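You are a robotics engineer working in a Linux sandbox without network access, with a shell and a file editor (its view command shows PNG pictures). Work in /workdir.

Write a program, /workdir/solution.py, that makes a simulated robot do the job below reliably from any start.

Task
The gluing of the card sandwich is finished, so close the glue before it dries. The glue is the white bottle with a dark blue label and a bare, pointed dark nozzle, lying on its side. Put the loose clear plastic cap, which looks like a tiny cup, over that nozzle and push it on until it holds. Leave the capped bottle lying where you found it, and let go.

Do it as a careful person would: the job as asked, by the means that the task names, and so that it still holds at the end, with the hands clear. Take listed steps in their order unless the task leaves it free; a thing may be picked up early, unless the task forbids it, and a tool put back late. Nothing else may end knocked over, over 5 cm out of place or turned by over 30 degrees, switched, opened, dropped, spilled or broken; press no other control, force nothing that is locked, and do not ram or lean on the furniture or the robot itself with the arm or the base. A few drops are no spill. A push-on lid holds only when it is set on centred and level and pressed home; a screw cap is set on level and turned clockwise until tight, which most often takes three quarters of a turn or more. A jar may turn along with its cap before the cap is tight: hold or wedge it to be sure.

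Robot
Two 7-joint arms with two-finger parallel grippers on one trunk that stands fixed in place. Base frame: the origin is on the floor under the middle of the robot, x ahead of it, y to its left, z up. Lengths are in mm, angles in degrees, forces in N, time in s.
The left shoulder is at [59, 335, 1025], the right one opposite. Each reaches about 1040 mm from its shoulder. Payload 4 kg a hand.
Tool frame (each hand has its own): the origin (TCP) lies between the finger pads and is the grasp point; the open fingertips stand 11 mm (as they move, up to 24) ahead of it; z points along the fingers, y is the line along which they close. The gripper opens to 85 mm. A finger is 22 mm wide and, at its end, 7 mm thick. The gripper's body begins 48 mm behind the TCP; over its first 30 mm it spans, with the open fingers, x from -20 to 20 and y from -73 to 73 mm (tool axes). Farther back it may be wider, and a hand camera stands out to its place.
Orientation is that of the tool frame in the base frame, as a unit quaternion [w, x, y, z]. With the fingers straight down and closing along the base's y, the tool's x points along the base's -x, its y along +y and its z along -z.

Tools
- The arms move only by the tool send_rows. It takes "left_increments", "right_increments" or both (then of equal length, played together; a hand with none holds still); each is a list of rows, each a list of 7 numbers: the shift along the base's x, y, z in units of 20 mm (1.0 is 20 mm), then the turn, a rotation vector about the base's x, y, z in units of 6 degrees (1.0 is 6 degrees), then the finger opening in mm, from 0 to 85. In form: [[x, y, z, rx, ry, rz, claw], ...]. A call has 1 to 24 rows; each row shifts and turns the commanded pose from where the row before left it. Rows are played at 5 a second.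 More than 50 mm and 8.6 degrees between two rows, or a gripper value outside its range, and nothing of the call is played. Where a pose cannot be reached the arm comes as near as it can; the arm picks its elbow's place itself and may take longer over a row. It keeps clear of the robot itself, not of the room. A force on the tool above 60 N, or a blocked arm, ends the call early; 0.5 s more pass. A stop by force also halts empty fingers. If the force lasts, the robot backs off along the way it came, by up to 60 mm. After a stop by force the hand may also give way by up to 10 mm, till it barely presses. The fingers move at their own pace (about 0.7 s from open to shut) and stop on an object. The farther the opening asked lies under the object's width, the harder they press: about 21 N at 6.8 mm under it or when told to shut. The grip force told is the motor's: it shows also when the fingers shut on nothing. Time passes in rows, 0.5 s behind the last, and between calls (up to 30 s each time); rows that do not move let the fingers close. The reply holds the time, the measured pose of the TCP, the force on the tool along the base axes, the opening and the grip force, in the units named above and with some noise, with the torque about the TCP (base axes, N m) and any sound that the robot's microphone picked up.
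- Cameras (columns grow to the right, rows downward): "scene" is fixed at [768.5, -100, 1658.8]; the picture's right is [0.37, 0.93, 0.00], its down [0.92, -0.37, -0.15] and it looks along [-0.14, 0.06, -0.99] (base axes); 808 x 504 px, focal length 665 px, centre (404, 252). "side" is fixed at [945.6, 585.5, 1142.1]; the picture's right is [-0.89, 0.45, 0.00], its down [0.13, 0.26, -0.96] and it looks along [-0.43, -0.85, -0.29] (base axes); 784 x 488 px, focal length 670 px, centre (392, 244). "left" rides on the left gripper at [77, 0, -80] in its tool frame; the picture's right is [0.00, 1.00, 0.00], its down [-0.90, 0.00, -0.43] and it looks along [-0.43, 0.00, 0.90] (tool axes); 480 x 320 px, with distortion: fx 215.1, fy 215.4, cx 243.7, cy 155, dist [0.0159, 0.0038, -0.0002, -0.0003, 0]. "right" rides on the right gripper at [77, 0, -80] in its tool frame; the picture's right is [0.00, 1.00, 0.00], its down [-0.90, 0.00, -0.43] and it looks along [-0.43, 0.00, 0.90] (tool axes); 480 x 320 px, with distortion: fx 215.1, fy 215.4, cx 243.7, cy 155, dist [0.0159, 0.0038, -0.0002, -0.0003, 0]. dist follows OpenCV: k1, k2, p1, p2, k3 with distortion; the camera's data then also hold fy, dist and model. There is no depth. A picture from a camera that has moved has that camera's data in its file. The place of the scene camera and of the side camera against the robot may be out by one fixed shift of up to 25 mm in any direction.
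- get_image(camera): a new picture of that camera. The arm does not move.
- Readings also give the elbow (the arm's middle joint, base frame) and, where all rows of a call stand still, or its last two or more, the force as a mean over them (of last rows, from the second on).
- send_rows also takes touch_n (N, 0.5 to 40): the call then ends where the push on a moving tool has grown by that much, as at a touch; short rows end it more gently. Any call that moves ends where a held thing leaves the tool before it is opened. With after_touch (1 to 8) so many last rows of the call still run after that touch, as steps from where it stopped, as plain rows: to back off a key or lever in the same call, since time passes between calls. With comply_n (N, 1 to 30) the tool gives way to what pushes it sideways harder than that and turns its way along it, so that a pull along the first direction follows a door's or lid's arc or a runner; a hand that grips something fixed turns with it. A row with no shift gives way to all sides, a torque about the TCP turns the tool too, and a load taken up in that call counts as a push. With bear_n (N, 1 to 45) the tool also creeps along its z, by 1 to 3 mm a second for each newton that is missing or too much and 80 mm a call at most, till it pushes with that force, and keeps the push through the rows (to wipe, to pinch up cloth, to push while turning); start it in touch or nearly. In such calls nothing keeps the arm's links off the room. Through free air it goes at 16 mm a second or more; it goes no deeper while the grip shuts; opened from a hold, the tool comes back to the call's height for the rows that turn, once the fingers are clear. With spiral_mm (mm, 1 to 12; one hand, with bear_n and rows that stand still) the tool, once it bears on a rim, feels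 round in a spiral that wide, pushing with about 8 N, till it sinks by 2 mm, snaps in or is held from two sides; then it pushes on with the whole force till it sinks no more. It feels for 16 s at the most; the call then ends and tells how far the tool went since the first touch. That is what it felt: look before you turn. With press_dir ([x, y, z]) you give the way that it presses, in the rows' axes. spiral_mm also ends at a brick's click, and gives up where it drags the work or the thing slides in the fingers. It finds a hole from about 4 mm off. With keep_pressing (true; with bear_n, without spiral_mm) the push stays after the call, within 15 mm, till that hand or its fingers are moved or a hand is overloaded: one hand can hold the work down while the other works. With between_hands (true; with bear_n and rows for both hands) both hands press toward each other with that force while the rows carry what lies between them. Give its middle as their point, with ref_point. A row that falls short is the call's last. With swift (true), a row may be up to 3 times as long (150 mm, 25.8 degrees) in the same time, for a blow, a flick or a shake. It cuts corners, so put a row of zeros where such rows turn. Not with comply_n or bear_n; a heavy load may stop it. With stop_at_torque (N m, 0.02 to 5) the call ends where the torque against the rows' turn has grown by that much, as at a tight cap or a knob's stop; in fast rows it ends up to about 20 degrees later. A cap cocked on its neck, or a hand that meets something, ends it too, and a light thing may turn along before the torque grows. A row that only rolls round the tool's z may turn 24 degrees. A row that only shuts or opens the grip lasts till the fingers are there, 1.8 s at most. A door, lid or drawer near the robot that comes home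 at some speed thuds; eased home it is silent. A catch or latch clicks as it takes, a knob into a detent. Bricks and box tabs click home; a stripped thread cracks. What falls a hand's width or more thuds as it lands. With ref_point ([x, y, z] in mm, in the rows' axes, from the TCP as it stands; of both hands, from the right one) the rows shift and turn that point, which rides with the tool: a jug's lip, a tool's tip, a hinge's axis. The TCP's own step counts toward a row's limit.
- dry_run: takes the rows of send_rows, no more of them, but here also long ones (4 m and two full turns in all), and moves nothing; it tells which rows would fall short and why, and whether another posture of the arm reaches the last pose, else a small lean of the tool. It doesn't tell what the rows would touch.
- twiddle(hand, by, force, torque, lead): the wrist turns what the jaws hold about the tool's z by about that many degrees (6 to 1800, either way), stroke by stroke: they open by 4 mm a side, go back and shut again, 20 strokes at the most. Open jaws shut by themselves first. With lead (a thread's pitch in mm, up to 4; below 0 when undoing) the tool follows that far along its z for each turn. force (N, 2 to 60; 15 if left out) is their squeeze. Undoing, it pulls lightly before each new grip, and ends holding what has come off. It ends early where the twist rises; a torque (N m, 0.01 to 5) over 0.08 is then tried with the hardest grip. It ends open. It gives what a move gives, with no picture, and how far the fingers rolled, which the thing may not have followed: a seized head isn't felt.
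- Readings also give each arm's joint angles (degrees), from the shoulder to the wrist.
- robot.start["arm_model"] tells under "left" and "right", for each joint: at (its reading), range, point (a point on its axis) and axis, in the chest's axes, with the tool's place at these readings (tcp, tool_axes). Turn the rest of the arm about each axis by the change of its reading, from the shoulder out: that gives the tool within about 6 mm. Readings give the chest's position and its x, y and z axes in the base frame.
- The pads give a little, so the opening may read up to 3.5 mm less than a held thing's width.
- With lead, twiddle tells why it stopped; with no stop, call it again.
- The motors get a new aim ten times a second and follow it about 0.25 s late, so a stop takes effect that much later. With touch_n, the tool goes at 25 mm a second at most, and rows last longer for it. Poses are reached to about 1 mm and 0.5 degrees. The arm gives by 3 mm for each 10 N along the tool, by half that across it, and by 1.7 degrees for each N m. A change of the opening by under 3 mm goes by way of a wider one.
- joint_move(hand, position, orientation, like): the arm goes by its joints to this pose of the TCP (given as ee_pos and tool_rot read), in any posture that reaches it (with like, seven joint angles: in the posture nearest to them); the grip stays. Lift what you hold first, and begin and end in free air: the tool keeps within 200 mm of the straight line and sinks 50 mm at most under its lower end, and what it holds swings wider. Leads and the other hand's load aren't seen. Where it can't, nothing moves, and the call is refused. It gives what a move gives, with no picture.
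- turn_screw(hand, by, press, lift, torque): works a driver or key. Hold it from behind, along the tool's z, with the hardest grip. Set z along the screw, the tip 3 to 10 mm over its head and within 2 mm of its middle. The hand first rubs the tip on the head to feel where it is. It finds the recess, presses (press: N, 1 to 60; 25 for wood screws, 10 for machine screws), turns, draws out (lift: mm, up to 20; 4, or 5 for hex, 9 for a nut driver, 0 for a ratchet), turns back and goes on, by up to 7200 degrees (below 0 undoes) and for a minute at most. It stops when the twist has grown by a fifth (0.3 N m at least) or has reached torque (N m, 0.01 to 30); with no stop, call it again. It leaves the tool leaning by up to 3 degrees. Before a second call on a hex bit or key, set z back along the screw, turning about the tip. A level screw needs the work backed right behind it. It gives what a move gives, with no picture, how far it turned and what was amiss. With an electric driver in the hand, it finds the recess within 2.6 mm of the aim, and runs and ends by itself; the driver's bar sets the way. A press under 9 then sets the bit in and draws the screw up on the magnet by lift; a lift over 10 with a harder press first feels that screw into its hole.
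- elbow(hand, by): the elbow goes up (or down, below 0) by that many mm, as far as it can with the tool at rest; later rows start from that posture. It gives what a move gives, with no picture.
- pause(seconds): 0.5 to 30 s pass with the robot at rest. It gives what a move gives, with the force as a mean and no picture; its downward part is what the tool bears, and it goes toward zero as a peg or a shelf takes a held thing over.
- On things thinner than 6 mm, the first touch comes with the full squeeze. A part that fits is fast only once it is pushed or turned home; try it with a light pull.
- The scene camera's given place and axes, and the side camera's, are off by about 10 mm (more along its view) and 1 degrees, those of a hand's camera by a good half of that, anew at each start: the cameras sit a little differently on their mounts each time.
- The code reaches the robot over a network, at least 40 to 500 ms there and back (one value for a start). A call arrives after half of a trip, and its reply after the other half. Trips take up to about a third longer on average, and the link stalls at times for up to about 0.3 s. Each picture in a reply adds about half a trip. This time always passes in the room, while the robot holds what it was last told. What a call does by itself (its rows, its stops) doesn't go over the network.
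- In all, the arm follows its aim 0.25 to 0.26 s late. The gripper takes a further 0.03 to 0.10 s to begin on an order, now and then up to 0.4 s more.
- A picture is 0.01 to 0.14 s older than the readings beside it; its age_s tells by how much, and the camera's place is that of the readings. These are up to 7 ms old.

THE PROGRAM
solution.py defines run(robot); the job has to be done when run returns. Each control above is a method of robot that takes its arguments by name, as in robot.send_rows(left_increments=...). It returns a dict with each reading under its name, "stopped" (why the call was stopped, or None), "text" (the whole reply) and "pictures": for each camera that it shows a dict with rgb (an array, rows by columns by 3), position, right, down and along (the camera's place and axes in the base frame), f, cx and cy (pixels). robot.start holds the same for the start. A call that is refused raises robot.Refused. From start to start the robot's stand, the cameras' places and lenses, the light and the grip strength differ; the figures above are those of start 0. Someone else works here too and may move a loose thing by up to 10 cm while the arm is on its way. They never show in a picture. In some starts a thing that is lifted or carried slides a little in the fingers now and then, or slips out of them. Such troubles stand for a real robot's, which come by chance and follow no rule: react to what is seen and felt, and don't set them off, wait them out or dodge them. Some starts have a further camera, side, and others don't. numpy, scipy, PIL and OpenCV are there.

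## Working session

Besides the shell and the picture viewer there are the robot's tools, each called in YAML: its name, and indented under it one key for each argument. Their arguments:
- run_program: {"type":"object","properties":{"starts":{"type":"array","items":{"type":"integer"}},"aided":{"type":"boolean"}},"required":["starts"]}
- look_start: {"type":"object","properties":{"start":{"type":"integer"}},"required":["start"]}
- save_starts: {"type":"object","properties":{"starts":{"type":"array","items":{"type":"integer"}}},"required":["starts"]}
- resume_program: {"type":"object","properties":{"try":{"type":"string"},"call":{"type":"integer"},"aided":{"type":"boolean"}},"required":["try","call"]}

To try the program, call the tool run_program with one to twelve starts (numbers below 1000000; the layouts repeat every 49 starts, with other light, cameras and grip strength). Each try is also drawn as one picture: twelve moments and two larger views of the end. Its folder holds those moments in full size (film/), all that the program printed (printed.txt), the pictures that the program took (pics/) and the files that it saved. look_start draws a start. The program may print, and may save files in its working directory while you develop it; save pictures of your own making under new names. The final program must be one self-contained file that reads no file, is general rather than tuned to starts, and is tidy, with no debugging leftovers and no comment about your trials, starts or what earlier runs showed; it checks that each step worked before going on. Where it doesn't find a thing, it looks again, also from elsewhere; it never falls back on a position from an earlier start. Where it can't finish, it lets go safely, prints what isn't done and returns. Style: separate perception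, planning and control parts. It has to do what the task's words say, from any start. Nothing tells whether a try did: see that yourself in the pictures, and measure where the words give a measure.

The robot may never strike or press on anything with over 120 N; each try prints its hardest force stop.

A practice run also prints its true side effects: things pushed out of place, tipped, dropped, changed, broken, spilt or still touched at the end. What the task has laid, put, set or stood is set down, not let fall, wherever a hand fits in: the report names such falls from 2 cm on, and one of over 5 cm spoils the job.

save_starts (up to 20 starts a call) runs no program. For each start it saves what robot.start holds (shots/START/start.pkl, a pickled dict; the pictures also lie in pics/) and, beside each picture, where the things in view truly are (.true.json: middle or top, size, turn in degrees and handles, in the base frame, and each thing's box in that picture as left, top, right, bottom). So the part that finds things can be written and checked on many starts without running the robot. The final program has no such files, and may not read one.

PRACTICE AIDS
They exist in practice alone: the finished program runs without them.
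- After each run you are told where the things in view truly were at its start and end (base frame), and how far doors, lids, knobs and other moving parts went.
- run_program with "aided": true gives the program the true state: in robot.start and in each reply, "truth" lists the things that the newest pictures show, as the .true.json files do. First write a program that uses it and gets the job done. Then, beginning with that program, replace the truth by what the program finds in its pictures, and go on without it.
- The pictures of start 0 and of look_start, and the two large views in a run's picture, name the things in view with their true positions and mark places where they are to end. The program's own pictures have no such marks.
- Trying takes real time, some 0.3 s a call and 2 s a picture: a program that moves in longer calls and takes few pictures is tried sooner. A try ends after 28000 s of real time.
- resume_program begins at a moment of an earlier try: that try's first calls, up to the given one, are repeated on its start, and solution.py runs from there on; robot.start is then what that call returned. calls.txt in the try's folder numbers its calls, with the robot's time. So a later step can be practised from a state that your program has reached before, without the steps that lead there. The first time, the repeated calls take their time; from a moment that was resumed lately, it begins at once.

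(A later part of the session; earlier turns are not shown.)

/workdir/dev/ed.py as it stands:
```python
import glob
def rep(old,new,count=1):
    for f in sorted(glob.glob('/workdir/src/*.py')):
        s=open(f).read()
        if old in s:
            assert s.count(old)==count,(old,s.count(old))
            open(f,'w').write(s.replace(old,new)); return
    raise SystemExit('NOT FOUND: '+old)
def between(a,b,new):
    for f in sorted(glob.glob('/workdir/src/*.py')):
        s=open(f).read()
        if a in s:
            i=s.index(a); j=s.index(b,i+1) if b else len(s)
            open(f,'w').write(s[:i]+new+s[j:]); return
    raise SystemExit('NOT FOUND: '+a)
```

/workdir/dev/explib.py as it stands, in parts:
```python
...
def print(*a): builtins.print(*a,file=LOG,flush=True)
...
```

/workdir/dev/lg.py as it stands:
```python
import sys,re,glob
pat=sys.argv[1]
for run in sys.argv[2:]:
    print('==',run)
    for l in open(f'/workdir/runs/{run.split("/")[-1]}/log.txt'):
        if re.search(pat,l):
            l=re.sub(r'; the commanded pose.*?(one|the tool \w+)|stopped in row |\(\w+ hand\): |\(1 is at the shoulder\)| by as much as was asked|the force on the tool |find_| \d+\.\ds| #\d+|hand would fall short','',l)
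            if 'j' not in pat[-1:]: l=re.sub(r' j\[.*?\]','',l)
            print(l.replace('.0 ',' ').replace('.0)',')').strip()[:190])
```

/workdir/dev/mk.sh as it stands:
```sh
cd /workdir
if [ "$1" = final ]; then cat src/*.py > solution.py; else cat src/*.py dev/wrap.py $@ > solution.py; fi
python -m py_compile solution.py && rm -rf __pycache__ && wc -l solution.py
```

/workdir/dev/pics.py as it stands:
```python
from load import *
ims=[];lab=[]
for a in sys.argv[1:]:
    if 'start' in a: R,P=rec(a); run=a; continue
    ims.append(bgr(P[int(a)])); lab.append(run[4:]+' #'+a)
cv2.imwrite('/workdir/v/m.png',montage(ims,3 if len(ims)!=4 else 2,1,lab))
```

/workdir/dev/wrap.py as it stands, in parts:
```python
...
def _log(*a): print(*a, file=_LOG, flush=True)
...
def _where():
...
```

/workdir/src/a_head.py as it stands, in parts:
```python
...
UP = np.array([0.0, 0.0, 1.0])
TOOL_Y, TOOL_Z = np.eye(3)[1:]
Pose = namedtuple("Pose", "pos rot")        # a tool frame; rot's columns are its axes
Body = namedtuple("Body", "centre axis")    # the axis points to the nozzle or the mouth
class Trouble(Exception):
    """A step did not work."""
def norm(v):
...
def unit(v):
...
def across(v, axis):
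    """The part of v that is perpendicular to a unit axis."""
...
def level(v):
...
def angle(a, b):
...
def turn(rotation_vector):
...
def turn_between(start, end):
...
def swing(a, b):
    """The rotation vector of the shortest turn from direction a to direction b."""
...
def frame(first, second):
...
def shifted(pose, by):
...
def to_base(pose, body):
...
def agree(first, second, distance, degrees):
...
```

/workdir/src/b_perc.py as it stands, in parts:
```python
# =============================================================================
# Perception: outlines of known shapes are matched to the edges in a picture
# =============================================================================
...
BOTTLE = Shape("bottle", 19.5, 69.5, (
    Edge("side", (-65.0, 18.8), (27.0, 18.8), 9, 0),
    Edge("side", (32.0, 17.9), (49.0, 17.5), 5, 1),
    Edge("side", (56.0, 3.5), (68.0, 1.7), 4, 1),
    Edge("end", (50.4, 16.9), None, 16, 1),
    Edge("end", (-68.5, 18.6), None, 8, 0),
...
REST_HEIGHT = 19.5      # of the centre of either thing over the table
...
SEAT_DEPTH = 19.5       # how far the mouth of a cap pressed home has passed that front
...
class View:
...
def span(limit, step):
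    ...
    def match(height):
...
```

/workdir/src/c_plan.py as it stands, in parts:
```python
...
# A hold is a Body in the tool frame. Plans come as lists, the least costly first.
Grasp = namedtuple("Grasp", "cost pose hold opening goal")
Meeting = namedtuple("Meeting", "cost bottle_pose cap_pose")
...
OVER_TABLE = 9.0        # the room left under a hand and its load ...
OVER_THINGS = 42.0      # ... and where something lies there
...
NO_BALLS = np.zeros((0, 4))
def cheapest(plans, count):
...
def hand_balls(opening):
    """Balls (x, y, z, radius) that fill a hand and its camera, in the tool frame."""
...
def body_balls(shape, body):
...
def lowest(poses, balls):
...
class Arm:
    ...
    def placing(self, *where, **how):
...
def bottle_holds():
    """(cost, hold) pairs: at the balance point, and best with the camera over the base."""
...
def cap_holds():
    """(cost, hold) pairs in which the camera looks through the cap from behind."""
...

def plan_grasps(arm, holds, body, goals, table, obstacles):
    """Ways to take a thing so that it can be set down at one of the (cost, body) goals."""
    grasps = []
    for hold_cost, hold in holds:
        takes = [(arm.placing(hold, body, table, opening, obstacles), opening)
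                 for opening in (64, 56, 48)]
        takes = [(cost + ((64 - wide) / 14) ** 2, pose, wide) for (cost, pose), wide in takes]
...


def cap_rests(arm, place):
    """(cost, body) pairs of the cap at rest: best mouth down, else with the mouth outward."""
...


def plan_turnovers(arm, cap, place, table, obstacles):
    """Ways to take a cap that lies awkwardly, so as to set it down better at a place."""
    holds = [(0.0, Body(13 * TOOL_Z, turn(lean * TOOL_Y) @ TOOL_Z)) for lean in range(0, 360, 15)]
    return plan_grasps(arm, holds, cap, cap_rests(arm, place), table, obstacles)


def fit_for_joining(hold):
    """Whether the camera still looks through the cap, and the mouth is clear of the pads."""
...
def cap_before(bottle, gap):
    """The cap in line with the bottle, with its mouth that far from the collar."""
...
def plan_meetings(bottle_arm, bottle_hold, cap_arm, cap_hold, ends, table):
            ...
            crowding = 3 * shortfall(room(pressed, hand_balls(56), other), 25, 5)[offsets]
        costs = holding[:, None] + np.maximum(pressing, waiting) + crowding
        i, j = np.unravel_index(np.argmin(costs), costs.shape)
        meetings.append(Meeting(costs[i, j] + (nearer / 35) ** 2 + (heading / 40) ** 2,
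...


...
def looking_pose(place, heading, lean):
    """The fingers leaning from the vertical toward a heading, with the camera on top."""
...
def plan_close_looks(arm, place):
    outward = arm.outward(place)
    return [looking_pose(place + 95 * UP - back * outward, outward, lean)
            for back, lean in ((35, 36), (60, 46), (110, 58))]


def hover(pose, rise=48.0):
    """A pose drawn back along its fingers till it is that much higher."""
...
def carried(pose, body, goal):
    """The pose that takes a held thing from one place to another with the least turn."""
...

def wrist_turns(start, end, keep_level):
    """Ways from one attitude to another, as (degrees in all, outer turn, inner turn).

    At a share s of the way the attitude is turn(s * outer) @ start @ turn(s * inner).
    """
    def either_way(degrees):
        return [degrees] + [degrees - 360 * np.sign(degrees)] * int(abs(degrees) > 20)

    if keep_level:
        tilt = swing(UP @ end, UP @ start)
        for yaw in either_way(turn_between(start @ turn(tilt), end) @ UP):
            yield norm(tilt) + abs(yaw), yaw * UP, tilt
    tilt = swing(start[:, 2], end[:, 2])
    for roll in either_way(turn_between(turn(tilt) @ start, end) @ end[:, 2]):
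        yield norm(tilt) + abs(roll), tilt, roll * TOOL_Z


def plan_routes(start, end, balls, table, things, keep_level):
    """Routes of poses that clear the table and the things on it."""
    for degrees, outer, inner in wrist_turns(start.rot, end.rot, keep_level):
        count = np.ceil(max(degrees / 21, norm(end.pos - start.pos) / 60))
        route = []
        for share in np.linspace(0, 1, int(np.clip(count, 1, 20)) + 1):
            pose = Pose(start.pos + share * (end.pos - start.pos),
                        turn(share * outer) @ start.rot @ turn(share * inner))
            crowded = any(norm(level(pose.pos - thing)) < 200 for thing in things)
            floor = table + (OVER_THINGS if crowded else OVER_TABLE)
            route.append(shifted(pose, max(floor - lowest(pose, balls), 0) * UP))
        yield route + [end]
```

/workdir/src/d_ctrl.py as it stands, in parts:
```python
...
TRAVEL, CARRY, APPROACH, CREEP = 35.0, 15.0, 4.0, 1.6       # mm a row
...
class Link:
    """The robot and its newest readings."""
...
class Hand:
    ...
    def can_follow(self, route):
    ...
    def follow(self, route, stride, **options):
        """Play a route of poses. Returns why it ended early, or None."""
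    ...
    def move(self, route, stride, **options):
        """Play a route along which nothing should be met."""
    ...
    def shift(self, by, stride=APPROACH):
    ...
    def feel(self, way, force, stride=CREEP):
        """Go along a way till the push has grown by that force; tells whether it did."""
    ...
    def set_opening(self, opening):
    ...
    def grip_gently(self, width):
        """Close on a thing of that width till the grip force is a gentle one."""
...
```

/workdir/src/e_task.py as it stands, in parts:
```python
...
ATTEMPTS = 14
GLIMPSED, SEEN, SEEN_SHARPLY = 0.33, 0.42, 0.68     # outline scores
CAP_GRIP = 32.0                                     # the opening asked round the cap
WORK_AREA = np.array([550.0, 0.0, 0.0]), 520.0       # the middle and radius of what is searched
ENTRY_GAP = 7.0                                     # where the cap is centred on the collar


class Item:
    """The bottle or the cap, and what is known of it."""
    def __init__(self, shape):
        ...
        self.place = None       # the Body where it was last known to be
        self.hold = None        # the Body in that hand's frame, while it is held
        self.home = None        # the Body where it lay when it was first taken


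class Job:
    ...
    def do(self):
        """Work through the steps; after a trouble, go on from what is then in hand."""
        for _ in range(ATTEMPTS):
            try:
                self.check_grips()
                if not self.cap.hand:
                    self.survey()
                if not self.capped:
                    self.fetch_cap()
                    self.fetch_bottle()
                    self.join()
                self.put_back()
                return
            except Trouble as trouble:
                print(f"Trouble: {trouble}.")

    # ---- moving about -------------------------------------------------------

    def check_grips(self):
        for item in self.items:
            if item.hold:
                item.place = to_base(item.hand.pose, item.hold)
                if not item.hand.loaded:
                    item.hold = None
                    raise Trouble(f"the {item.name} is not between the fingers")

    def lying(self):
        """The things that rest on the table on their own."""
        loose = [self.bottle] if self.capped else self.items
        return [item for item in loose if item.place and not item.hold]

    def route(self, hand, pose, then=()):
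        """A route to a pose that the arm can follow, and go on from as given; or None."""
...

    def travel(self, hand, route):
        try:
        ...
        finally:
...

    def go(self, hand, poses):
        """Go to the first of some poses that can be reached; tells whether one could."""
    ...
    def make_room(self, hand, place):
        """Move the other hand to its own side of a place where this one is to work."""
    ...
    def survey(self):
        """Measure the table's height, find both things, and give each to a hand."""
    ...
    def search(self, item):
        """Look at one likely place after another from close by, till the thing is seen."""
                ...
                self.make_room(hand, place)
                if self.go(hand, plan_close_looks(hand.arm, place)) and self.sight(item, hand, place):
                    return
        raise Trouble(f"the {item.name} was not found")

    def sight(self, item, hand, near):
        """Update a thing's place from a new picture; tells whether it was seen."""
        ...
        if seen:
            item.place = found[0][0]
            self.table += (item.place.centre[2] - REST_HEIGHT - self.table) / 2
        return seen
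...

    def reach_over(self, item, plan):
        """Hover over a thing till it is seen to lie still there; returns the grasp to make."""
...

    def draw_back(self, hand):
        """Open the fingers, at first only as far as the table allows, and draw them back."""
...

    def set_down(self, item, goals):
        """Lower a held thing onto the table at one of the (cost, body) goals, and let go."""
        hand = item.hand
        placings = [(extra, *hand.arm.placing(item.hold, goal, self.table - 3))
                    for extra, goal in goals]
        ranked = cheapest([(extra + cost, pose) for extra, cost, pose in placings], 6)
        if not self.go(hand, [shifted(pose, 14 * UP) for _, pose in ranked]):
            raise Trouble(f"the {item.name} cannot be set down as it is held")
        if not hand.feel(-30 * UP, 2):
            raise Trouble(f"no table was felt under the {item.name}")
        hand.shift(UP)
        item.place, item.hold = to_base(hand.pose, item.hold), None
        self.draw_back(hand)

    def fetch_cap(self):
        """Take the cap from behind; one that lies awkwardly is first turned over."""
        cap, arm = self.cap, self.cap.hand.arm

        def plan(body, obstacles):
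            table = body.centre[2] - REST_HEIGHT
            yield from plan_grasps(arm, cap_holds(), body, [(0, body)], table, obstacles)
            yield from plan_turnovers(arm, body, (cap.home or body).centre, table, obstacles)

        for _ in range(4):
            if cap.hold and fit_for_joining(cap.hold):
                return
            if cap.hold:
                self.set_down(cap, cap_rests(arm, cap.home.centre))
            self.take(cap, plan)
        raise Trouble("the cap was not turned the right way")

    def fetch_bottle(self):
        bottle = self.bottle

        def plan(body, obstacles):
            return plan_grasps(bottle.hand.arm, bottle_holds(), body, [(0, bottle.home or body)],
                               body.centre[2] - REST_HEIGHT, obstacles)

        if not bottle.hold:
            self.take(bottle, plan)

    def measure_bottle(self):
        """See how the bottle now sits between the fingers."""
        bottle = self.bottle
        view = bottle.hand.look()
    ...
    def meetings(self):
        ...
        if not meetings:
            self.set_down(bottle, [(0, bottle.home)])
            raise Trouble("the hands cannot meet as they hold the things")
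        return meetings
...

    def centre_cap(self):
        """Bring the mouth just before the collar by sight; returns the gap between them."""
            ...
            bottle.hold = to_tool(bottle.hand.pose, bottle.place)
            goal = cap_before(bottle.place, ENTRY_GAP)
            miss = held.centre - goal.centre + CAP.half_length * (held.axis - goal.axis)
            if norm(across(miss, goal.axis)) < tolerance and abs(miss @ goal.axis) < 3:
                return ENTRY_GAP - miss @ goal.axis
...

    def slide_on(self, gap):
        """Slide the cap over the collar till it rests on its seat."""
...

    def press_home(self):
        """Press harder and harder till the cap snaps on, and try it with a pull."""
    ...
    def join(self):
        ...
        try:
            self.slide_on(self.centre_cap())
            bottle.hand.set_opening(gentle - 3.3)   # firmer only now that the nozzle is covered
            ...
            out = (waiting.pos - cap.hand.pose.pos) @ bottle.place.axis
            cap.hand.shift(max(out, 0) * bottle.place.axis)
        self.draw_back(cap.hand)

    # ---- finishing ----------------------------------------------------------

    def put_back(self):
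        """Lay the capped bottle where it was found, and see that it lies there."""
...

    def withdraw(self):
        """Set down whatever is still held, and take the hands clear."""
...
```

```bash
cd /workdir && cp -r src v/src_012 && PYTHONPATH=dev python - <<'E'
from ed import *
# ---- planning
rep('"cost pose hold opening goal"','"cost pose hold opening"')
between('''def plan_grasps(''','''def cap_rests(''','''def plan_grasps(arm, holds, body, goals, obstacles):
    """Ways to take a thing so that it can be set down at one of the (cost, body) goals."""
    table, grasps = body.centre[2] - REST_HEIGHT, []
    for hold_cost, hold in holds:
        takes = [(arm.placing(hold, body, table, opening, obstacles), opening)
                 for opening in (64, 56, 48)]
        takes = [(cost + ((64 - wide) / 14) ** 2, pose, wide) for (cost, pose), wide in takes]
        for cost, pose, opening in cheapest(takes, 1):
            end_cost = min(extra + arm.placing(hold, goal, table)[0] / 2 for extra, goal in goals)
            grasps.append(Grasp(hold_cost + cost + end_cost, pose, hold, opening))
    return cheapest(grasps, 10)


def plan_rakes(arm, body):
    """(start, end) poses between which the shut fingers roll a lying thing nearer."""
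    outward = arm.outward(body.centre)
    away = unit(across(outward, unit(level(body.axis))))
    for lean, skew in itertools.product((50, 58, 66), (0, 1)):
        pose = looking_pose(body.centre, unit(away + skew * outward), lean)
        start = shifted(pose, pose.rot @ [36, 0, 7])
        yield start, shifted(start, -45 * away - 30 * pose.rot[:, 2])


def bottle_rests(arm, home):
    """(cost, body) pairs of the bottle laid back; the last few only serve for a new grip."""
    ways = [*itertools.product((0, 15, 30), (0, -12, 12)), *itertools.product([70], span(120, 60))]
    return [((nearer / 8) ** 2 + abs(twist) / 3,
             Body(home.centre - nearer * arm.outward(home.centre), turn(twist * UP) @ home.axis))
            for nearer, twist in ways]


''')
rep('''def plan_turnovers(arm, cap, place, table, obstacles):''','''def plan_turnovers(arm, cap, place, obstacles):''')
rep('''cap_rests(arm, place), table, obstacles)''','''cap_rests(arm, place), obstacles)''')
rep('''        costs = holding[:, None] + np.maximum(pressing, waiting) + crowding
''','''        holding += (angle(held.rot[..., 2], -UP) / 18) ** 2     # a bottle let fall rolls off a slope
        costs = holding[:, None] + np.maximum(pressing, waiting) + crowding
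''')
rep('''    return [looking_pose(place + 95 * UP - back * outward, outward, lean)
            for back, lean in ((35, 36), (60, 46), (110, 58))]''','''    return [looking_pose(place + over * UP - back * outward, outward, lean)
            for back, over, lean in ((80, 60, 58), (35, 95, 36), (150, 70, 66))]''')
between('''def wrist_turns(''','''# =============================================================================
# Control''' if False else None,'''def wrist_turns(start, end, keep_level):
    """Ways from one attitude to another, as (outer turn, inner turn), the shorter first.

    At a share s of the way the attitude is turn(s * outer) @ start @ turn(s * inner).
    """
    def either_way(degrees):
        return [degrees] + [degrees - 360 * np.sign(degrees)] * int(abs(degrees) > 20)

    if keep_level:
        tilt = swing(UP @ end, UP @ start)
        return [(yaw * UP, tilt) for yaw in either_way(turn_between(start @ turn(tilt), end) @ UP)]
    tilt = swing(start[:, 2], end[:, 2])
    rolls = either_way(turn_between(turn(tilt) @ start, end) @ end[:, 2])
    return [(tilt, roll * TOOL_Z) for roll in rolls]


def plan_routes(arm, start, end, balls, table, things, keep_level):
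    """Routes of poses that clear the table and the things on it, straight or bowed inward."""
    styles = [(True, bow) for bow in (0, 40, 80) if keep_level] + [(False, 0), (False, 60)]
    for levelled, bow in styles:
        for outer, inner in wrist_turns(start.rot, end.rot, levelled):
            count = np.ceil(max((norm(outer) + norm(inner)) / 21, norm(end.pos - start.pos) / 60))
            route = []
            for share in np.linspace(0, 1, int(np.clip(count, 1, 19)) + 1):
                inward = -bow * np.sin(np.pi * share) * arm.outward(end.pos)
                pose = Pose(start.pos + share * (end.pos - start.pos) + inward,
                            turn(share * outer) @ start.rot @ turn(share * inner))
                crowded = any(norm(level(pose.pos - thing)) < 200 for thing in things)
                floor = table + (OVER_THINGS if crowded else OVER_TABLE)
                route.append(shifted(pose, max(floor - lowest(pose, balls), 0) * UP))
            yield route + [end]
''')
# ---- job
rep('''GLIMPSED, SEEN, SEEN_SHARPLY = 0.33, 0.42, 0.68''','''GLIMPSED, SEEN, SEEN_SHARPLY = 0.33, 0.40, 0.68''')
rep('''# where the cap is centred on the collar
''','''# where the cap is centred on the collar
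# Where the mouth is aimed, one try after another: so far above and beside the collar's middle.
AIMS = ((0.4, 0), (1.4, 0), (0.2, 1.1), (0.2, -1.1), (-0.8, 0), (1.3, 1.2), (1.3, -1.2))
''')
rep('''        self.hold = None        # the Body in''','''        self.untouched = False  # whether it was seen resting there and left alone since
        self.hold = None        # the Body in''')
between('''        for _ in range(ATTEMPTS):''','''    def lying(self):''','''        for _ in range(ATTEMPTS):
            try:
                if not self.cap.hand:
                    self.survey()
                if not self.capped:
                    self.fetch_cap()
                    self.fetch_bottle()
                    self.join()
                self.put_back()
                return
            except Trouble as trouble:
                print(f"Trouble: {trouble}.")
                self.note_grips()

    # ---- moving about -------------------------------------------------------

    def note_grips(self):
        """Note where the held things are; returns those that are held no longer."""
        held = [item for item in self.items if item.hold]
        for item in held:
            item.place = to_base(item.hand.pose, item.hold)
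            item.hold = item.hold if item.hand.loaded else None
        return [item for item in held if not item.hold]

    def check_grips(self):
        for item in self.note_grips():
            raise Trouble(f"the {item.name} is not between the fingers")

''')
between('''    def route(self, hand''','''    def travel(''','''    def balls(self, hand):
        """The room that a hand and its load take up."""
        return np.vstack([hand_balls(hand.opening)] + [
            body_balls(item.shape, item.hold) for item in self.items
            if item.hold and item.hand is hand])

    def route(self, hand, pose, then=()):
        """A route to a pose that the arm can follow, and go on from as given; or None."""
        things = [item.place.centre for item in self.lying()]
        routes = plan_routes(hand.arm, hand.pose, pose, self.balls(hand), self.table, things,
                             keep_level=self.bottle.hold and self.bottle.hand is hand)
        return next((route for route in routes if hand.can_follow([*route, *then])), None)

''')
rep('''                if self.go(hand, plan_close_looks(hand.arm, place)) and self.sight(item, hand, place):
                    return
''','''                if any(self.go(hand, [pose]) and self.sight(item, hand, place)
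                       for pose in plan_close_looks(hand.arm, place)):
                    return
''')
rep('''            item.place = found[0][0]
''','''            item.place, item.untouched = found[0][0], True
''')
between('''    def reach_over(''','''    def draw_back(''','''    def rake(self, item):
        """Roll a thing that lies too far off to be gripped toward the robot."""
        hand = item.hand
        item.home, item.untouched = item.home or item.place, False
        for start, end in plan_rakes(hand.arm, item.place):
            route = self.route(hand, shifted(start, 30 * UP), then=[start, end])
            if route:
                self.travel(hand, route)
                hand.set_opening(4)
                hand.feel(start.pos - hand.pose.pos, 2, APPROACH)
                hand.feel(end.pos - start.pos, 3, APPROACH)
                hand.shift(30 * UP, CARRY)
                return
        raise Trouble(f"the {item.name} cannot be reached")

    def hover_over(self, item, plan):
        """Go to where the best possible grasp begins; returns that grasp, or None."""
        others = [body_balls(each.shape, each.place) for each in self.lying() if each is not item]
        self.make_room(item.hand, item.place.centre)
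        for grasp in plan(item.place, np.vstack([NO_BALLS] + others)):
            route = self.route(item.hand, hover(grasp.pose), then=[grasp.pose])
            if route:
                self.travel(item.hand, route)
                return grasp
        return None

    def reach_over(self, item, plan):
        """Hover over a thing once two looks agree on its place; returns the grasp to make."""
        steady = False
        for _ in range(8):
            expected = item.place
            grasp = self.hover_over(item, plan)
            if not grasp:
                self.rake(item)
            elif steady or (self.sight(item, item.hand, expected.centre)
                            and agree(expected, item.place, 5, 5)):
                return grasp._replace(pose=carried(grasp.pose, expected, item.place))
            self.search(item)
            steady = agree(expected, item.place, 5, 8)
        raise Trouble(f"the {item.name} did not come to lie still within reach")

    def take(self, item, plan):
        """Grip a thing where it rests; `plan` gives the grasps for its place and obstacles."""
        hand = item.hand
        if not item.untouched:
            self.search(item)
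        grasp = self.reach_over(item, plan)
        item.untouched = False
        hand.set_opening(grasp.opening)
        hand.follow([hover(grasp.pose, 35), grasp.pose], APPROACH, touch_n=4)
        if norm(hand.pose.pos - grasp.pose.pos) > 5:
            raise Trouble(f"the fingers met something on their way to the {item.name}")
        if item is self.bottle and not self.capped:
            hand.grip_gently(2 * BOTTLE.radius)
        else:
            hand.set_opening(FIRM_GRIP)
        if not hand.loaded:
            raise Trouble(f"the fingers missed the {item.name}")
        item.hold, item.home = grasp.hold, item.home or item.place

''')
rep('''CAP_GRIP = 32.0                                     # the opening asked round the cap''','''FIRM_GRIP = 32.0                                    # the opening asked for it''')
between('''    def set_down(''','''    def measure_bottle(''','''    def set_down(self, item, goals):
        """Lower a held thing onto the table and let go of it.

        It goes to the best of the (cost, body) goals that can be reached, if any can.
        """
        hand = item.hand
        placings = [(extra, *hand.arm.placing(item.hold, goal, self.table - 3))
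                    for extra, goal in goals]
        ranked = cheapest([(extra + cost, pose) for extra, cost, pose in placings], len(goals))
        self.go(hand, [shifted(pose, 12 * UP) for _, pose in ranked])
        height = lowest(hand.pose, self.balls(hand)) - self.table
        if not hand.feel(-(max(height, 0) + 20) * UP, 2):
            raise Trouble(f"no table was felt under the {item.name}")
        hand.follow([shifted(hand.pose, UP)], APPROACH)
        item.place, item.hold = to_base(hand.pose, item.hold), None
        self.draw_back(hand)

    def fetch_cap(self):
        """Take the cap from behind; one that lies awkwardly is first turned over."""
        cap, arm = self.cap, self.cap.hand.arm

        def plan(body, obstacles):
            yield from plan_grasps(arm, cap_holds(), body, [(0, body)], obstacles)
            yield from plan_turnovers(arm, body, (cap.home or body).centre, obstacles)

        for _ in range(4):
            if cap.hold and fit_for_joining(cap.hold):
                return
            if cap.hold:
                self.set_down(cap, cap_rests(arm, cap.home.centre))
            self.take(cap, plan)
        raise Trouble("the cap was not turned the right way")

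    def fetch_bottle(self):
        bottle, arm = self.bottle, self.bottle.hand.arm

        def plan(body, obstacles):
            goals = bottle_rests(arm, bottle.home or body)
            return plan_grasps(arm, bottle_holds(), body, goals, obstacles)

        if not bottle.hold:
            self.take(bottle, plan)

''')
rep('''            self.set_down(bottle, [(0, bottle.home)])
            raise Trouble("the hands cannot meet''','''            self.set_down(bottle, bottle_rests(bottle.hand.arm, bottle.home))
            raise Trouble("the hands cannot meet''')
rep('''    def centre_cap(self):''','''    def centre_cap(self, aim):''')
rep('''            goal = cap_before(bottle.place, ENTRY_GAP)
''','''            goal = cap_before(bottle.place, ENTRY_GAP)
            goal = goal._replace(centre=goal.centre + frame(goal.axis, UP)[:, 1:] @ aim)
''')
between('''    def slide_on(''','''    def press_home(''','''    def slide_on(self):
        """Slide the cap over the collar to its seat; where its rim catches, aim anew."""
        hand, inward = self.cap.hand, -self.bottle.place.axis
        for aim in AIMS:
            gap, start = self.centre_cap(aim), hand.pose
            touched = any(hand.feel(way * inward, 2.5) for way in (gap + SEAT_DEPTH + 6, 10))
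            self.check_grips()
            if not touched:
                raise Trouble("the cap did not come to its seat")
            if (hand.pose.pos - start.pos) @ inward - gap > SEAT_DEPTH / 2:
                return
            hand.move([start], APPROACH)
        raise Trouble("the cap's rim kept catching on the collar")

''')
rep('''self.slide_on(self.centre_cap())''','''self.slide_on()''')
rep('''            cap.hand.shift(max(out, 0) * bottle.place.axis)
        self.draw_back(cap.hand)
''','''            cap.hand.shift(max(out, 0) * bottle.place.axis)
        self.draw_back(cap.hand)
        self.measure_bottle()
        self.make_room(bottle.hand, bottle.hand.pose.pos)
''')
between('''        bottle = self.bottle
        self.fetch_bottle()
        self.measure_bottle()''','''    def withdraw(''','''        bottle = self.bottle
        for _ in range(3):
            if bottle.hold:
                self.set_down(bottle, bottle_rests(bottle.hand.arm, bottle.home))
            self.search(bottle)
            self.returned = agree(bottle.place, bottle.home, 38, 20)
            if self.returned:
                return
            self.fetch_bottle()
        raise Trouble("the bottle did not stay in its place")

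''')
E
cat > dev/x_drop.py <<'E'


# ---- development: let things fall at random moments of a carry ----
_rng = np.random.default_rng(int(_time.time() * 1000) % 2 ** 32)
_left = {'left': _rng.integers(0, 3), 'right': _rng.integers(1, 3)}
_call2 = Link.call
def _dropping(self, tool, **kw):
    if tool == 'send_rows' and 'touch_n' not in kw:
        h = 'left' if 'left_increments' in kw else 'right'; rows = kw[h + '_increments']
        if _left[h] and len(rows) > 5 and rows[0][6] < 40 and self.readings[h + '_grip_force'] > 2 and self.readings[h + '_grip_width'] > 34 and _rng.random() < len(rows) / 45:
            _left[h] -= 1; k = _rng.integers(2, len(rows) - 1)
            _log('!! DROP', h, _where())
            _call2(self, tool, **{h + '_increments': rows[:k] + [r[:6] + [46.0] for r in rows[k:k + 2]]})
            r = _call2(self, tool, **{h + '_increments': [[0] * 6 + [rows[0][6]]] * 2})
            r['stopped'] = 'dropped'; return r
    return _call2(self, tool, **kw)
Link.call = _dropping
E
cat >> dev/wrap.py <<'E'
    try: robot.send_rows(left_increments=[[0, 0, 0, 0, -1.3, 0, 85]] * 20); robot.get_image(camera='left')
    except Exception: pass
E
cat > dev/sum.py <<'E'
import sys,re,glob
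for f in sorted(glob.glob(f'/workdir/runs/{sys.argv[1]}_*/log.txt'),key=lambda s:int(s.split('start')[1].split('/')[0])):
    L=open(f).read().split('\n'); out=[]
    for l in L:
        if l.startswith('!!') and 'not between' not in l and 'stopped: dropped' not in l:
            out.append(re.sub(r'the \w+ hand was stopped: stopped in row \d+ |the ','',l[3:])[:75])
        m=re.match(r'\d+ t\d+ \w+>(slide_on|press_home|rake) .*\] ([\d.]+) ?(\w*)',l)
        if m and (m[1]!='rake' or m[2]=='3'): out.append({'s':'s','p':'p'+m[2],'r':'RAKE'}[m[1][0]]+('' if m[3] else '~'))
    t=[l.split()[1] for l in L if re.match(r'\d+ t\d',l)][-1]
    last=open(f.replace('log.txt','printed.txt')).read().strip().split('\n')[-1][:40]
    print(f.split('/')[-2][4:],t,' '.join(o if len(o)<6 else f'[{o}]' for o in out),'|',last[:4] if last.startswith('Done') else last)
E
sh dev/mk.sh
```

```text
1369 solution.py
```

run_program:
  starts: [0,4,9,10,12,14,15,16]
  aided: true

```text
start 0: the program ran to its end; ended at 230 s after 139 calls; force stops 0; side effects: none; picture: runs/014_start0/film.png
truly, at the start (base frame, mm): glue bottle middle [791.0, -213.0, 779.0], turned 155.0 degrees; clear glue cap middle [820.0, 100.0, 779.0], turned -90.0 degrees
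truly, at the end (base frame, mm): glue bottle middle [789.0, -213.0, 780.0], turned 156.0 degrees; clear glue cap middle [768.0, -262.0, 781.0], turned 156.0 degrees
truly, parts that move: inner tile bottom flap turns from 180 (shut) to 0 (open) degrees: 12.1 at the start, 12.1 to 12.1 on the way, 12.1 at the end; inner tile right flap turns from 180 (shut) to 0 (open) degrees: 28.1 at the start, 28.1 to 28.1 on the way, 28.1 at the end; outer tile bottom flap turns from 180 (shut) to 0 (open) degrees: 10.1 at the start, 10.1 to 10.1 on the way, 10.1 at the end; inner tile left flap turns from 180 (shut) to 0 (open) degrees: 16.1 at the start, 16.1 to 16.1 on the way, 16.1 at the end; outer tile right flap turns from 180 (shut) to 0 (open) degrees: 14.1 at the start, 14.1 to 14.1 on the way, 14.1 at the end; outer tile left flap turns from 180 (shut) to 0 (open) degrees: 9.1 at the start, 9.1 to 9.1 on the way, 9.1 at the end; inner tile top flap turns from 180 (shut) to 0 (open) degrees: 34.1 at the start, 34.1 to 34.1 on the way, 34.1 at the end; outer tile top flap turns from 180 (shut) to 0 (open) degrees: 30.1 at the start, 30.1 to 30.1 on the way, 30.1 at the end
Trouble: the cap's rim kept catching on the collar.
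Done: the glue is closed and lies where it was found.

start 4: the program ran to its end; ended at 154 s after 90 calls; force stops 0; side effects: none; picture: runs/014_start4/film.png
truly, at the start (base frame, mm): glue bottle middle [741.0, -163.0, 779.0], turned 155.0 degrees; clear glue cap middle [770.0, 150.0, 779.0], turned -90.0 degrees
truly, at the end (base frame, mm): glue bottle middle [741.0, -161.0, 780.0], turned 155.0 degrees; clear glue cap middle [718.0, -209.0, 781.0], turned 155.0 degrees
truly, parts that move: inner tile bottom flap turns from 180 (shut) to 0 (open) degrees: 12.1 at the start, 12.1 to 12.1 on the way, 12.1 at the end; inner tile right flap turns from 180 (shut) to 0 (open) degrees: 28.1 at the start, 28.1 to 28.1 on the way, 28.1 at the end; outer tile bottom flap turns from 180 (shut) to 0 (open) degrees: 10.1 at the start, 10.1 to 10.1 on the way, 10.1 at the end; inner tile left flap turns from 180 (shut) to 0 (open) degrees: 16.1 at the start, 16.1 to 16.1 on the way, 16.1 at the end; outer tile right flap turns from 180 (shut) to 0 (open) degrees: 14.1 at the start, 14.1 to 14.1 on the way, 14.1 at the end; outer tile left flap turns from 180 (shut) to 0 (open) degrees: 9.1 at the start, 9.1 to 9.1 on the way, 9.1 at the end; inner tile top flap turns from 180 (shut) to 0 (open) degrees: 34.1 at the start, 34.1 to 34.1 on the way, 34.1 at the end
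Done: the glue is closed and lies where it was found.

start 9: the program ran to its end; ended at 264 s after 203 calls; force stops 0; side effects: none; picture: runs/014_start9/film.png
truly, at the start (base frame, mm): glue bottle middle [841.0, -163.0, 779.0], turned 155.0 degrees; clear glue cap middle [870.0, 150.0, 779.0], turned -90.0 degrees
truly, at the end (base frame, mm): glue bottle middle [841.0, -162.0, 780.0], turned -25.0 degrees; clear glue cap middle [820.0, -210.0, 781.0], turned 156.0 degrees
truly, parts that move: inner tile bottom flap turns from 180 (shut) to 0 (open) degrees: 12.1 at the start, 12.1 to 12.1 on the way, 12.1 at the end; inner tile right flap turns from 180 (shut) to 0 (open) degrees: 28.1 at the start, 28.1 to 28.1 on the way, 28.1 at the end; outer tile bottom flap turns from 180 (shut) to 0 (open) degrees: 10.1 at the start, 10.1 to 10.1 on the way, 10.1 at the end; inner tile left flap turns from 180 (shut) to 0 (open) degrees: 16.1 at the start, 16.1 to 16.1 on the way, 16.1 at the end; outer tile right flap turns from 180 (shut) to 0 (open) degrees: 14.1 at the start, 14.1 to 14.1 on the way, 14.1 at the end; outer tile left flap turns from 180 (shut) to 0 (open) degrees: 9.1 at the start, 9.1 to 9.1 on the way, 9.1 at the end; inner tile top flap turns from 180 (shut) to 0 (open) degrees: 34.1 at the start, 34.1 to 34.1 on the way, 34.1 at the end
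Trouble: the cap is not between the fingers.
Trouble: the bottle is not between the fingers.
Trouble: the bottle is not between the fingers.
Trouble: the cap has slid between the fingers.
Done: the glue is closed and lies where it was found.

start 10: the program ran to its end; ended at 149 s after 81 calls; force stops 0; side effects: none; picture: runs/014_start10/film.png
truly, at the start (base frame, mm): glue bottle middle [741.0, -163.0, 779.0], turned 155.0 degrees
truly, at the end (base frame, mm): glue bottle middle [738.0, -162.0, 780.0], turned 155.0 degrees; clear glue cap middle [715.0, -210.0, 781.0], turned 155.0 degrees
truly, parts that move: inner tile bottom flap turns from 180 (shut) to 0 (open) degrees: 12.1 at the start, 12.1 to 12.1 on the way, 12.1 at the end; inner tile right flap turns from 180 (shut) to 0 (open) degrees: 28.1 at the start, 28.1 to 28.1 on the way, 28.1 at the end; outer tile bottom flap turns from 180 (shut) to 0 (open) degrees: 10.1 at the start, 10.1 to 10.1 on the way, 10.1 at the end; inner tile left flap turns from 180 (shut) to 0 (open) degrees: 16.1 at the start, 16.1 to 16.1 on the way, 16.1 at the end; outer tile right flap turns from 180 (shut) to 0 (open) degrees: 14.1 at the start, 14.1 to 14.1 on the way, 14.1 at the end; outer tile left flap turns from 180 (shut) to 0 (open) degrees: 9.1 at the start, 9.1 to 9.1 on the way, 9.1 at the end; inner tile top flap turns from 180 (shut) to 0 (open) degrees: 34.1 at the start, 34.1 to 34.1 on the way, 34.1 at the end
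Done: the glue is closed and lies where it was found.

start 12: the program ran to its end; ended at 156 s after 95 calls; force stops 0; side effects: none; picture: runs/014_start12/film.png
truly, at the start (base frame, mm): glue bottle middle [791.0, -213.0, 779.0], turned 155.0 degrees; clear glue cap middle [820.0, 100.0, 779.0], turned -90.0 degrees
truly, at the end (base frame, mm): glue bottle middle [801.0, -207.0, 780.0], turned 156.0 degrees; clear glue cap middle [779.0, -256.0, 781.0], turned 156.0 degrees
truly, parts that move: inner tile bottom flap turns from 180 (shut) to 0 (open) degrees: 12.1 at the start, 12.1 to 12.1 on the way, 12.1 at the end; inner tile right flap turns from 180 (shut) to 0 (open) degrees: 28.1 at the start, 28.1 to 28.1 on the way, 28.1 at the end; outer tile bottom flap turns from 180 (shut) to 0 (open) degrees: 10.1 at the start, 10.1 to 10.1 on the way, 10.1 at the end; inner tile left flap turns from 180 (shut) to 0 (open) degrees: 16.1 at the start, 16.1 to 16.1 on the way, 16.1 at the end; outer tile right flap turns from 180 (shut) to 0 (open) degrees: 14.1 at the start, 14.1 to 14.1 on the way, 14.1 at the end; outer tile left flap turns from 180 (shut) to 0 (open) degrees: 9.1 at the start, 9.1 to 9.1 on the way, 9.1 at the end; inner tile top flap turns from 180 (shut) to 0 (open) degrees: 34.1 at the start, 34.1 to 34.1 on the way, 34.1 at the end
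Done: the glue is closed and lies where it was found.

start 14: the program ran to its end; ended at 174 s after 120 calls; force stops 0; side effects: none; picture: runs/014_start14/film.png
truly, at the start (base frame, mm): glue bottle middle [791.0, -113.0, 779.0], turned 155.0 degrees; clear glue cap middle [820.0, 200.0, 779.0], turned -90.0 degrees
truly, at the end (base frame, mm): glue bottle middle [788.0, -111.0, 780.0], turned 155.0 degrees; clear glue cap middle [766.0, -159.0, 781.0], turned 155.0 degrees
truly, parts that move: inner tile bottom flap turns from 180 (shut) to 0 (open) degrees: 12.1 at the start, 12.1 to 12.1 on the way, 12.1 at the end; inner tile right flap turns from 180 (shut) to 0 (open) degrees: 28.1 at the start, 28.1 to 28.1 on the way, 28.1 at the end; outer tile bottom flap turns from 180 (shut) to 0 (open) degrees: 10.1 at the start, 10.1 to 10.1 on the way, 10.1 at the end; inner tile left flap turns from 180 (shut) to 0 (open) degrees: 16.1 at the start, 16.1 to 16.1 on the way, 16.1 at the end; outer tile right flap turns from 180 (shut) to 0 (open) degrees: 14.1 at the start, 14.1 to 14.1 on the way, 14.1 at the end; outer tile left flap turns from 180 (shut) to 0 (open) degrees: 9.1 at the start, 9.1 to 9.1 on the way, 9.1 at the end; inner tile top flap turns from 180 (shut) to 0 (open) degrees: 34.1 at the start, 34.1 to 34.1 on the way, 34.1 at the end
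Done: the glue is closed and lies where it was found.

start 15: the program ran to its end; ended at 211 s after 161 calls; force stops 0; side effects: none; picture: runs/014_start15/film.png
truly, at the start (base frame, mm): glue bottle middle [841.0, -163.0, 779.0], turned 155.0 degrees; clear glue cap middle [870.0, 150.0, 779.0], turned -90.0 degrees
truly, at the end (base frame, mm): glue bottle middle [840.0, -163.0, 780.0], turned 156.0 degrees; clear glue cap middle [819.0, -211.0, 781.0], turned 156.0 degrees
truly, parts that move: inner tile bottom flap turns from 180 (shut) to 0 (open) degrees: 12.1 at the start, 12.1 to 12.1 on the way, 12.1 at the end; inner tile right flap turns from 180 (shut) to 0 (open) degrees: 28.1 at the start, 28.1 to 28.1 on the way, 28.1 at the end; outer tile bottom flap turns from 180 (shut) to 0 (open) degrees: 10.1 at the start, 10.1 to 10.1 on the way, 10.1 at the end; inner tile left flap turns from 180 (shut) to 0 (open) degrees: 16.1 at the start, 16.1 to 16.1 on the way, 16.1 at the end; outer tile right flap turns from 180 (shut) to 0 (open) degrees: 14.1 at the start, 14.1 to 14.1 on the way, 14.1 at the end; outer tile left flap turns from 180 (shut) to 0 (open) degrees: 9.1 at the start, 9.1 to 9.1 on the way, 9.1 at the end; inner tile top flap turns from 180 (shut) to 0 (open) degrees: 34.1 at the start, 34.1 to 34.1 on the way, 34.1 at the end
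Trouble: the cap has slid between the fingers.
Done: the glue is closed and lies where it was found.

start 16: the program ran to its end; ended at 936 s after 368 calls; force stops 0; side effects: glue bottle/cap tipped; glue bottle was pushed out of place; picture: runs/014_start16/film.png
truly, at the start (base frame, mm): glue bottle middle [741.0, -163.0, 779.0], turned 155.0 degrees; clear glue cap middle [770.0, 150.0, 779.0], turned -90.0 degrees
truly, at the end (base frame, mm): glue bottle middle [806.0, -134.0, 780.0], turned 72.0 degrees
truly, parts that move: inner tile bottom flap turns from 180 (shut) to 0 (open) degrees: 12.1 at the start, 12.1 to 12.1 on the way, 12.1 at the end; inner tile right flap turns from 180 (shut) to 0 (open) degrees: 28.1 at the start, 28.1 to 28.1 on the way, 28.1 at the end; outer tile bottom flap turns from 180 (shut) to 0 (open) degrees: 10.1 at the start, 10.1 to 10.1 on the way, 10.1 at the end; inner tile left flap turns from 180 (shut) to 0 (open) degrees: 16.1 at the start, 16.1 to 16.1 on the way, 16.1 at the end; outer tile right flap turns from 180 (shut) to 0 (open) degrees: 14.1 at the start, 14.1 to 14.1 on the way, 14.1 at the end; outer tile left flap turns from 180 (shut) to 0 (open) degrees: 9.1 at the start, 9.1 to 9.1 on the way, 9.1 at the end; inner tile top flap turns from 180 (shut) to 0 (open) degrees: 34.1 at the start, 34.1 to 34.1 on the way, 34.1 at the end
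Trouble: the cap is not between the fingers.
Trouble: the cap is not between the fingers.
Trouble: the cap was not found.
Trouble: the cap was not found.
Trouble: the cap was not found.
Trouble: the cap was not found.
Trouble: the cap was not found.
Trouble: the cap was not found.
Trouble: the cap was not found.
Trouble: the cap was not found.
Trouble: the cap was not found.
Trouble: the cap was not found.
Trouble: the cap was not found.
Trouble: the cap was not found.
Not done: the cap is not on the glue bottle.
```

```bash
cd /workdir && python dev/sum.py 014; python dev/lg.py '!!|resting|plan_gr|held_|left the|collar' 014_start16 | sed -n '9,42p'
```

```text
start0 t227 s s s s s s s [join>slide_on cap's rim kept catching on collar] s p13 p3 | Done
start4 t151 s p13 p18 p3 | Done
start9 t261 [bring_together>inspect_cap (left hand): held thing left tool; commanded pos] [join>bring_together (right hand): held thing left tool; commanded pose is n] [join>bring_together (right hand): held thing left tool; commanded pose is n] [slide_on>centre_cap cap has slid between fingers] s p13 p18 p3 | Done
start10 t146 s p13 p3 | Done
start12 t153 s p13 p3 | Done
start14 t171 s s s p13 p3 | Done
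start15 t208 s s s s s s [slide_on>centre_cap cap has slid between fingers] s p13 p18 p3 | Done
start16 t931 [bring_together>inspect_cap (left hand): held thing left tool; commanded pos] [bring_together>inspect_cap (left hand): held thing left tool; commanded pos] [take>search cap was not found] [take>search cap was not found] [take>search cap was not found] [take>search cap was not found] [take>search cap was not found] [take>search cap was not found] [take>search cap was not found] [take>search cap was not found] [take>search cap was not found] [take>search cap was not found] [take>search cap was not found] [take>search cap was not found] | Not done: the cap is not on the glue bot
18 resting cap (770.5 149.8 781.3) h-13 p-90 0.57 next 0.38 0.29 T(770 150 779) y-90 t0
21 plan_grasps 2.1 o64 z(0.3 0.1 -1) (-16.4 0 9.6) h180 p-15
24 resting bottle (803.8 -135.5 779.5) h163 p-0 0.58 next 0.24 0.21 T(804 -135 780) y73 t90
34 t78 bring_together>inspect_cap L n17 (748.1 142.8 804.8) F(0.3 -0.2 -0.1) ask32 w32.1 g0 og6  8 the held thing left the tool
!! bring_together>inspect_cap the left hand was stopped: 8 the held thing left the tool
!! inspect_cap>check_grips the cap is not between the fingers
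40 resting cap (866.9 137.1 780.3) h-6 p90 0.21 next 0.18 0.15 T(864 138 780) y-135 t178
43 resting cap (867.1 137 779.3) h169 p90 0.29 next 0.25 0.23 T(864 138 780) y-135 t178
46 resting cap (867.7 137 780.8) h168 p90 0.17 next 0.13 0.13 T(864 138 780) y-135 t178
49 resting cap (872.4 137.7 780) h-161 p-90 0.22 next 0.21 0.20 T(864 138 780) y-135 t178
52 resting cap (867.8 137.4 779.8) h-172 p90 0.48 next 0.38 0.32 T(864 138 780) y-135 t178
55 resting cap (867.4 137.2 778.6) h-173 p90 0.29 next 0.27 0.19 T(864 138 780) y-135 t178
58 resting cap (865.1 137.8 780) h-11 p90 0.51 next 0.45 0.28 T(864 138 780) y-135 t178
58 plan_grasps
58 plan_grasps 20.3 o64 z(0.8 -0.2 -0.5) (0 0 13) h0 p-30
61 resting cap (867.2 136.7 779.1) h-129 p90 0.30 next 0.23 0.17 T(864 138 780) y-135 t178
64 resting cap (867.7 136.8 778.5) h-170 p90 0.32 next 0.30 0.21 T(864 138 780) y-135 t178
67 resting cap (864.6 137.3 780.8) h-25 p-90 0.51 next 0.47 0.28 T(864 138 780) y-135 t178
67 plan_grasps 0.5 o64 z(0.6 -0.2 -0.8) (-1.3 0 13.5) h180 p50
70 resting cap (959 133.1 780.9) h-92 p3 0.35 next 0.33 0.28 T(864 138 780) y-135 t178
73 resting cap (867.4 137.1 778.7) h-175 p90 0.32 next 0.21 0.20 T(864 138 780) y-135 t178
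76 resting cap (864.6 137.3 781) h-41 p-90 0.54 next 0.47 0.27 T(864 138 780) y-135 t178
76 plan_grasps 0.5 o64 z(0.6 -0.2 -0.8) (-1.3 0 13.5) h180 p50
86 held_cap (733.7 106.1 797.7) h-52 p-36 0.40 slid(22 -4.3 0.8) 15.9 T(726 103 803) y-97 t131
88 t166 bring_together>inspect_cap L n5 (717.8 120.7 821.2) F(-0.8 0.9 0.5) ask32 w32 g0 og6.4  5 the held thing left the tool
!! bring_together>inspect_cap the left hand was stopped: 5 the held thing left the tool
!! inspect_cap>check_grips the cap is not between the fingers
94 resting cap (684.6 167.5 781) h-94 p3 0.13 next 0.11 0.11 T(954 193 782) y-178 t93
97 resting cap (753.8 123.5 780.7) h-28 p3 0.13 next 0.13 0.13 T(954 193 782) y-178 t93
100 resting cap (600.2 115.4 780.7) h-14 p3 0.14 next 0.12 0.11 T(954 193 782) y-178 t93
103 resting cap (775.6 -122.6 780.5) h-10 p3 0.20 next 0.19 0.14 T(954 193 782) y-178 t93
106 resting cap (987.5 132.7 781.4) h-97 p3 0.29 next 0.27 0.21 T(954 193 782) y-178 t93
109 resting cap (819.1 314.2 780.8) h54 p3 0.20 next 0.18 0.17 T(954 193 782) y-178 t93
112 resting cap (996.8 207.5 780.9) h-93 p3 0.18 next 0.17 0.16 T(954 193 782) y-178 t93
```

```bash
cd /workdir && grep -n 'find_resting' runs/014_start16/log.txt | awk '$5 ~ /\(9[3-7]/' | cut -c1-120 | head -12; python dev/pics.py 014_start16 55 58 70 109 112 121
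```

```text
Traceback (most recent call last):
  File "/workdir/dev/pics.py", line 5, in <module>
    ims.append(bgr(P[int(a)])); lab.append(run[4:]+' #'+a)
                   ~^^^^^^^^
KeyError: 121
```

View /workdir/v/m.png

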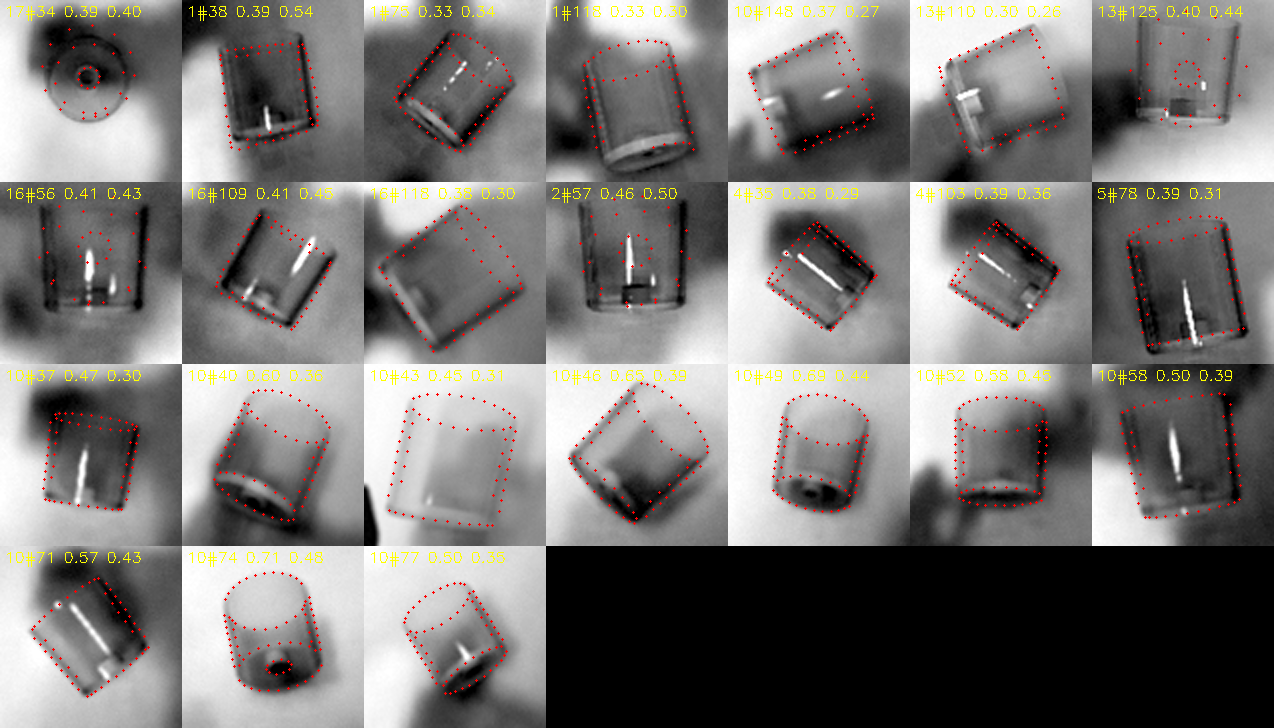

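```bash
cd /workdir && rm v/m.png; python dev/pics.py 014_start16 55 58 70 106 109 112
```

```text
(no output)
```

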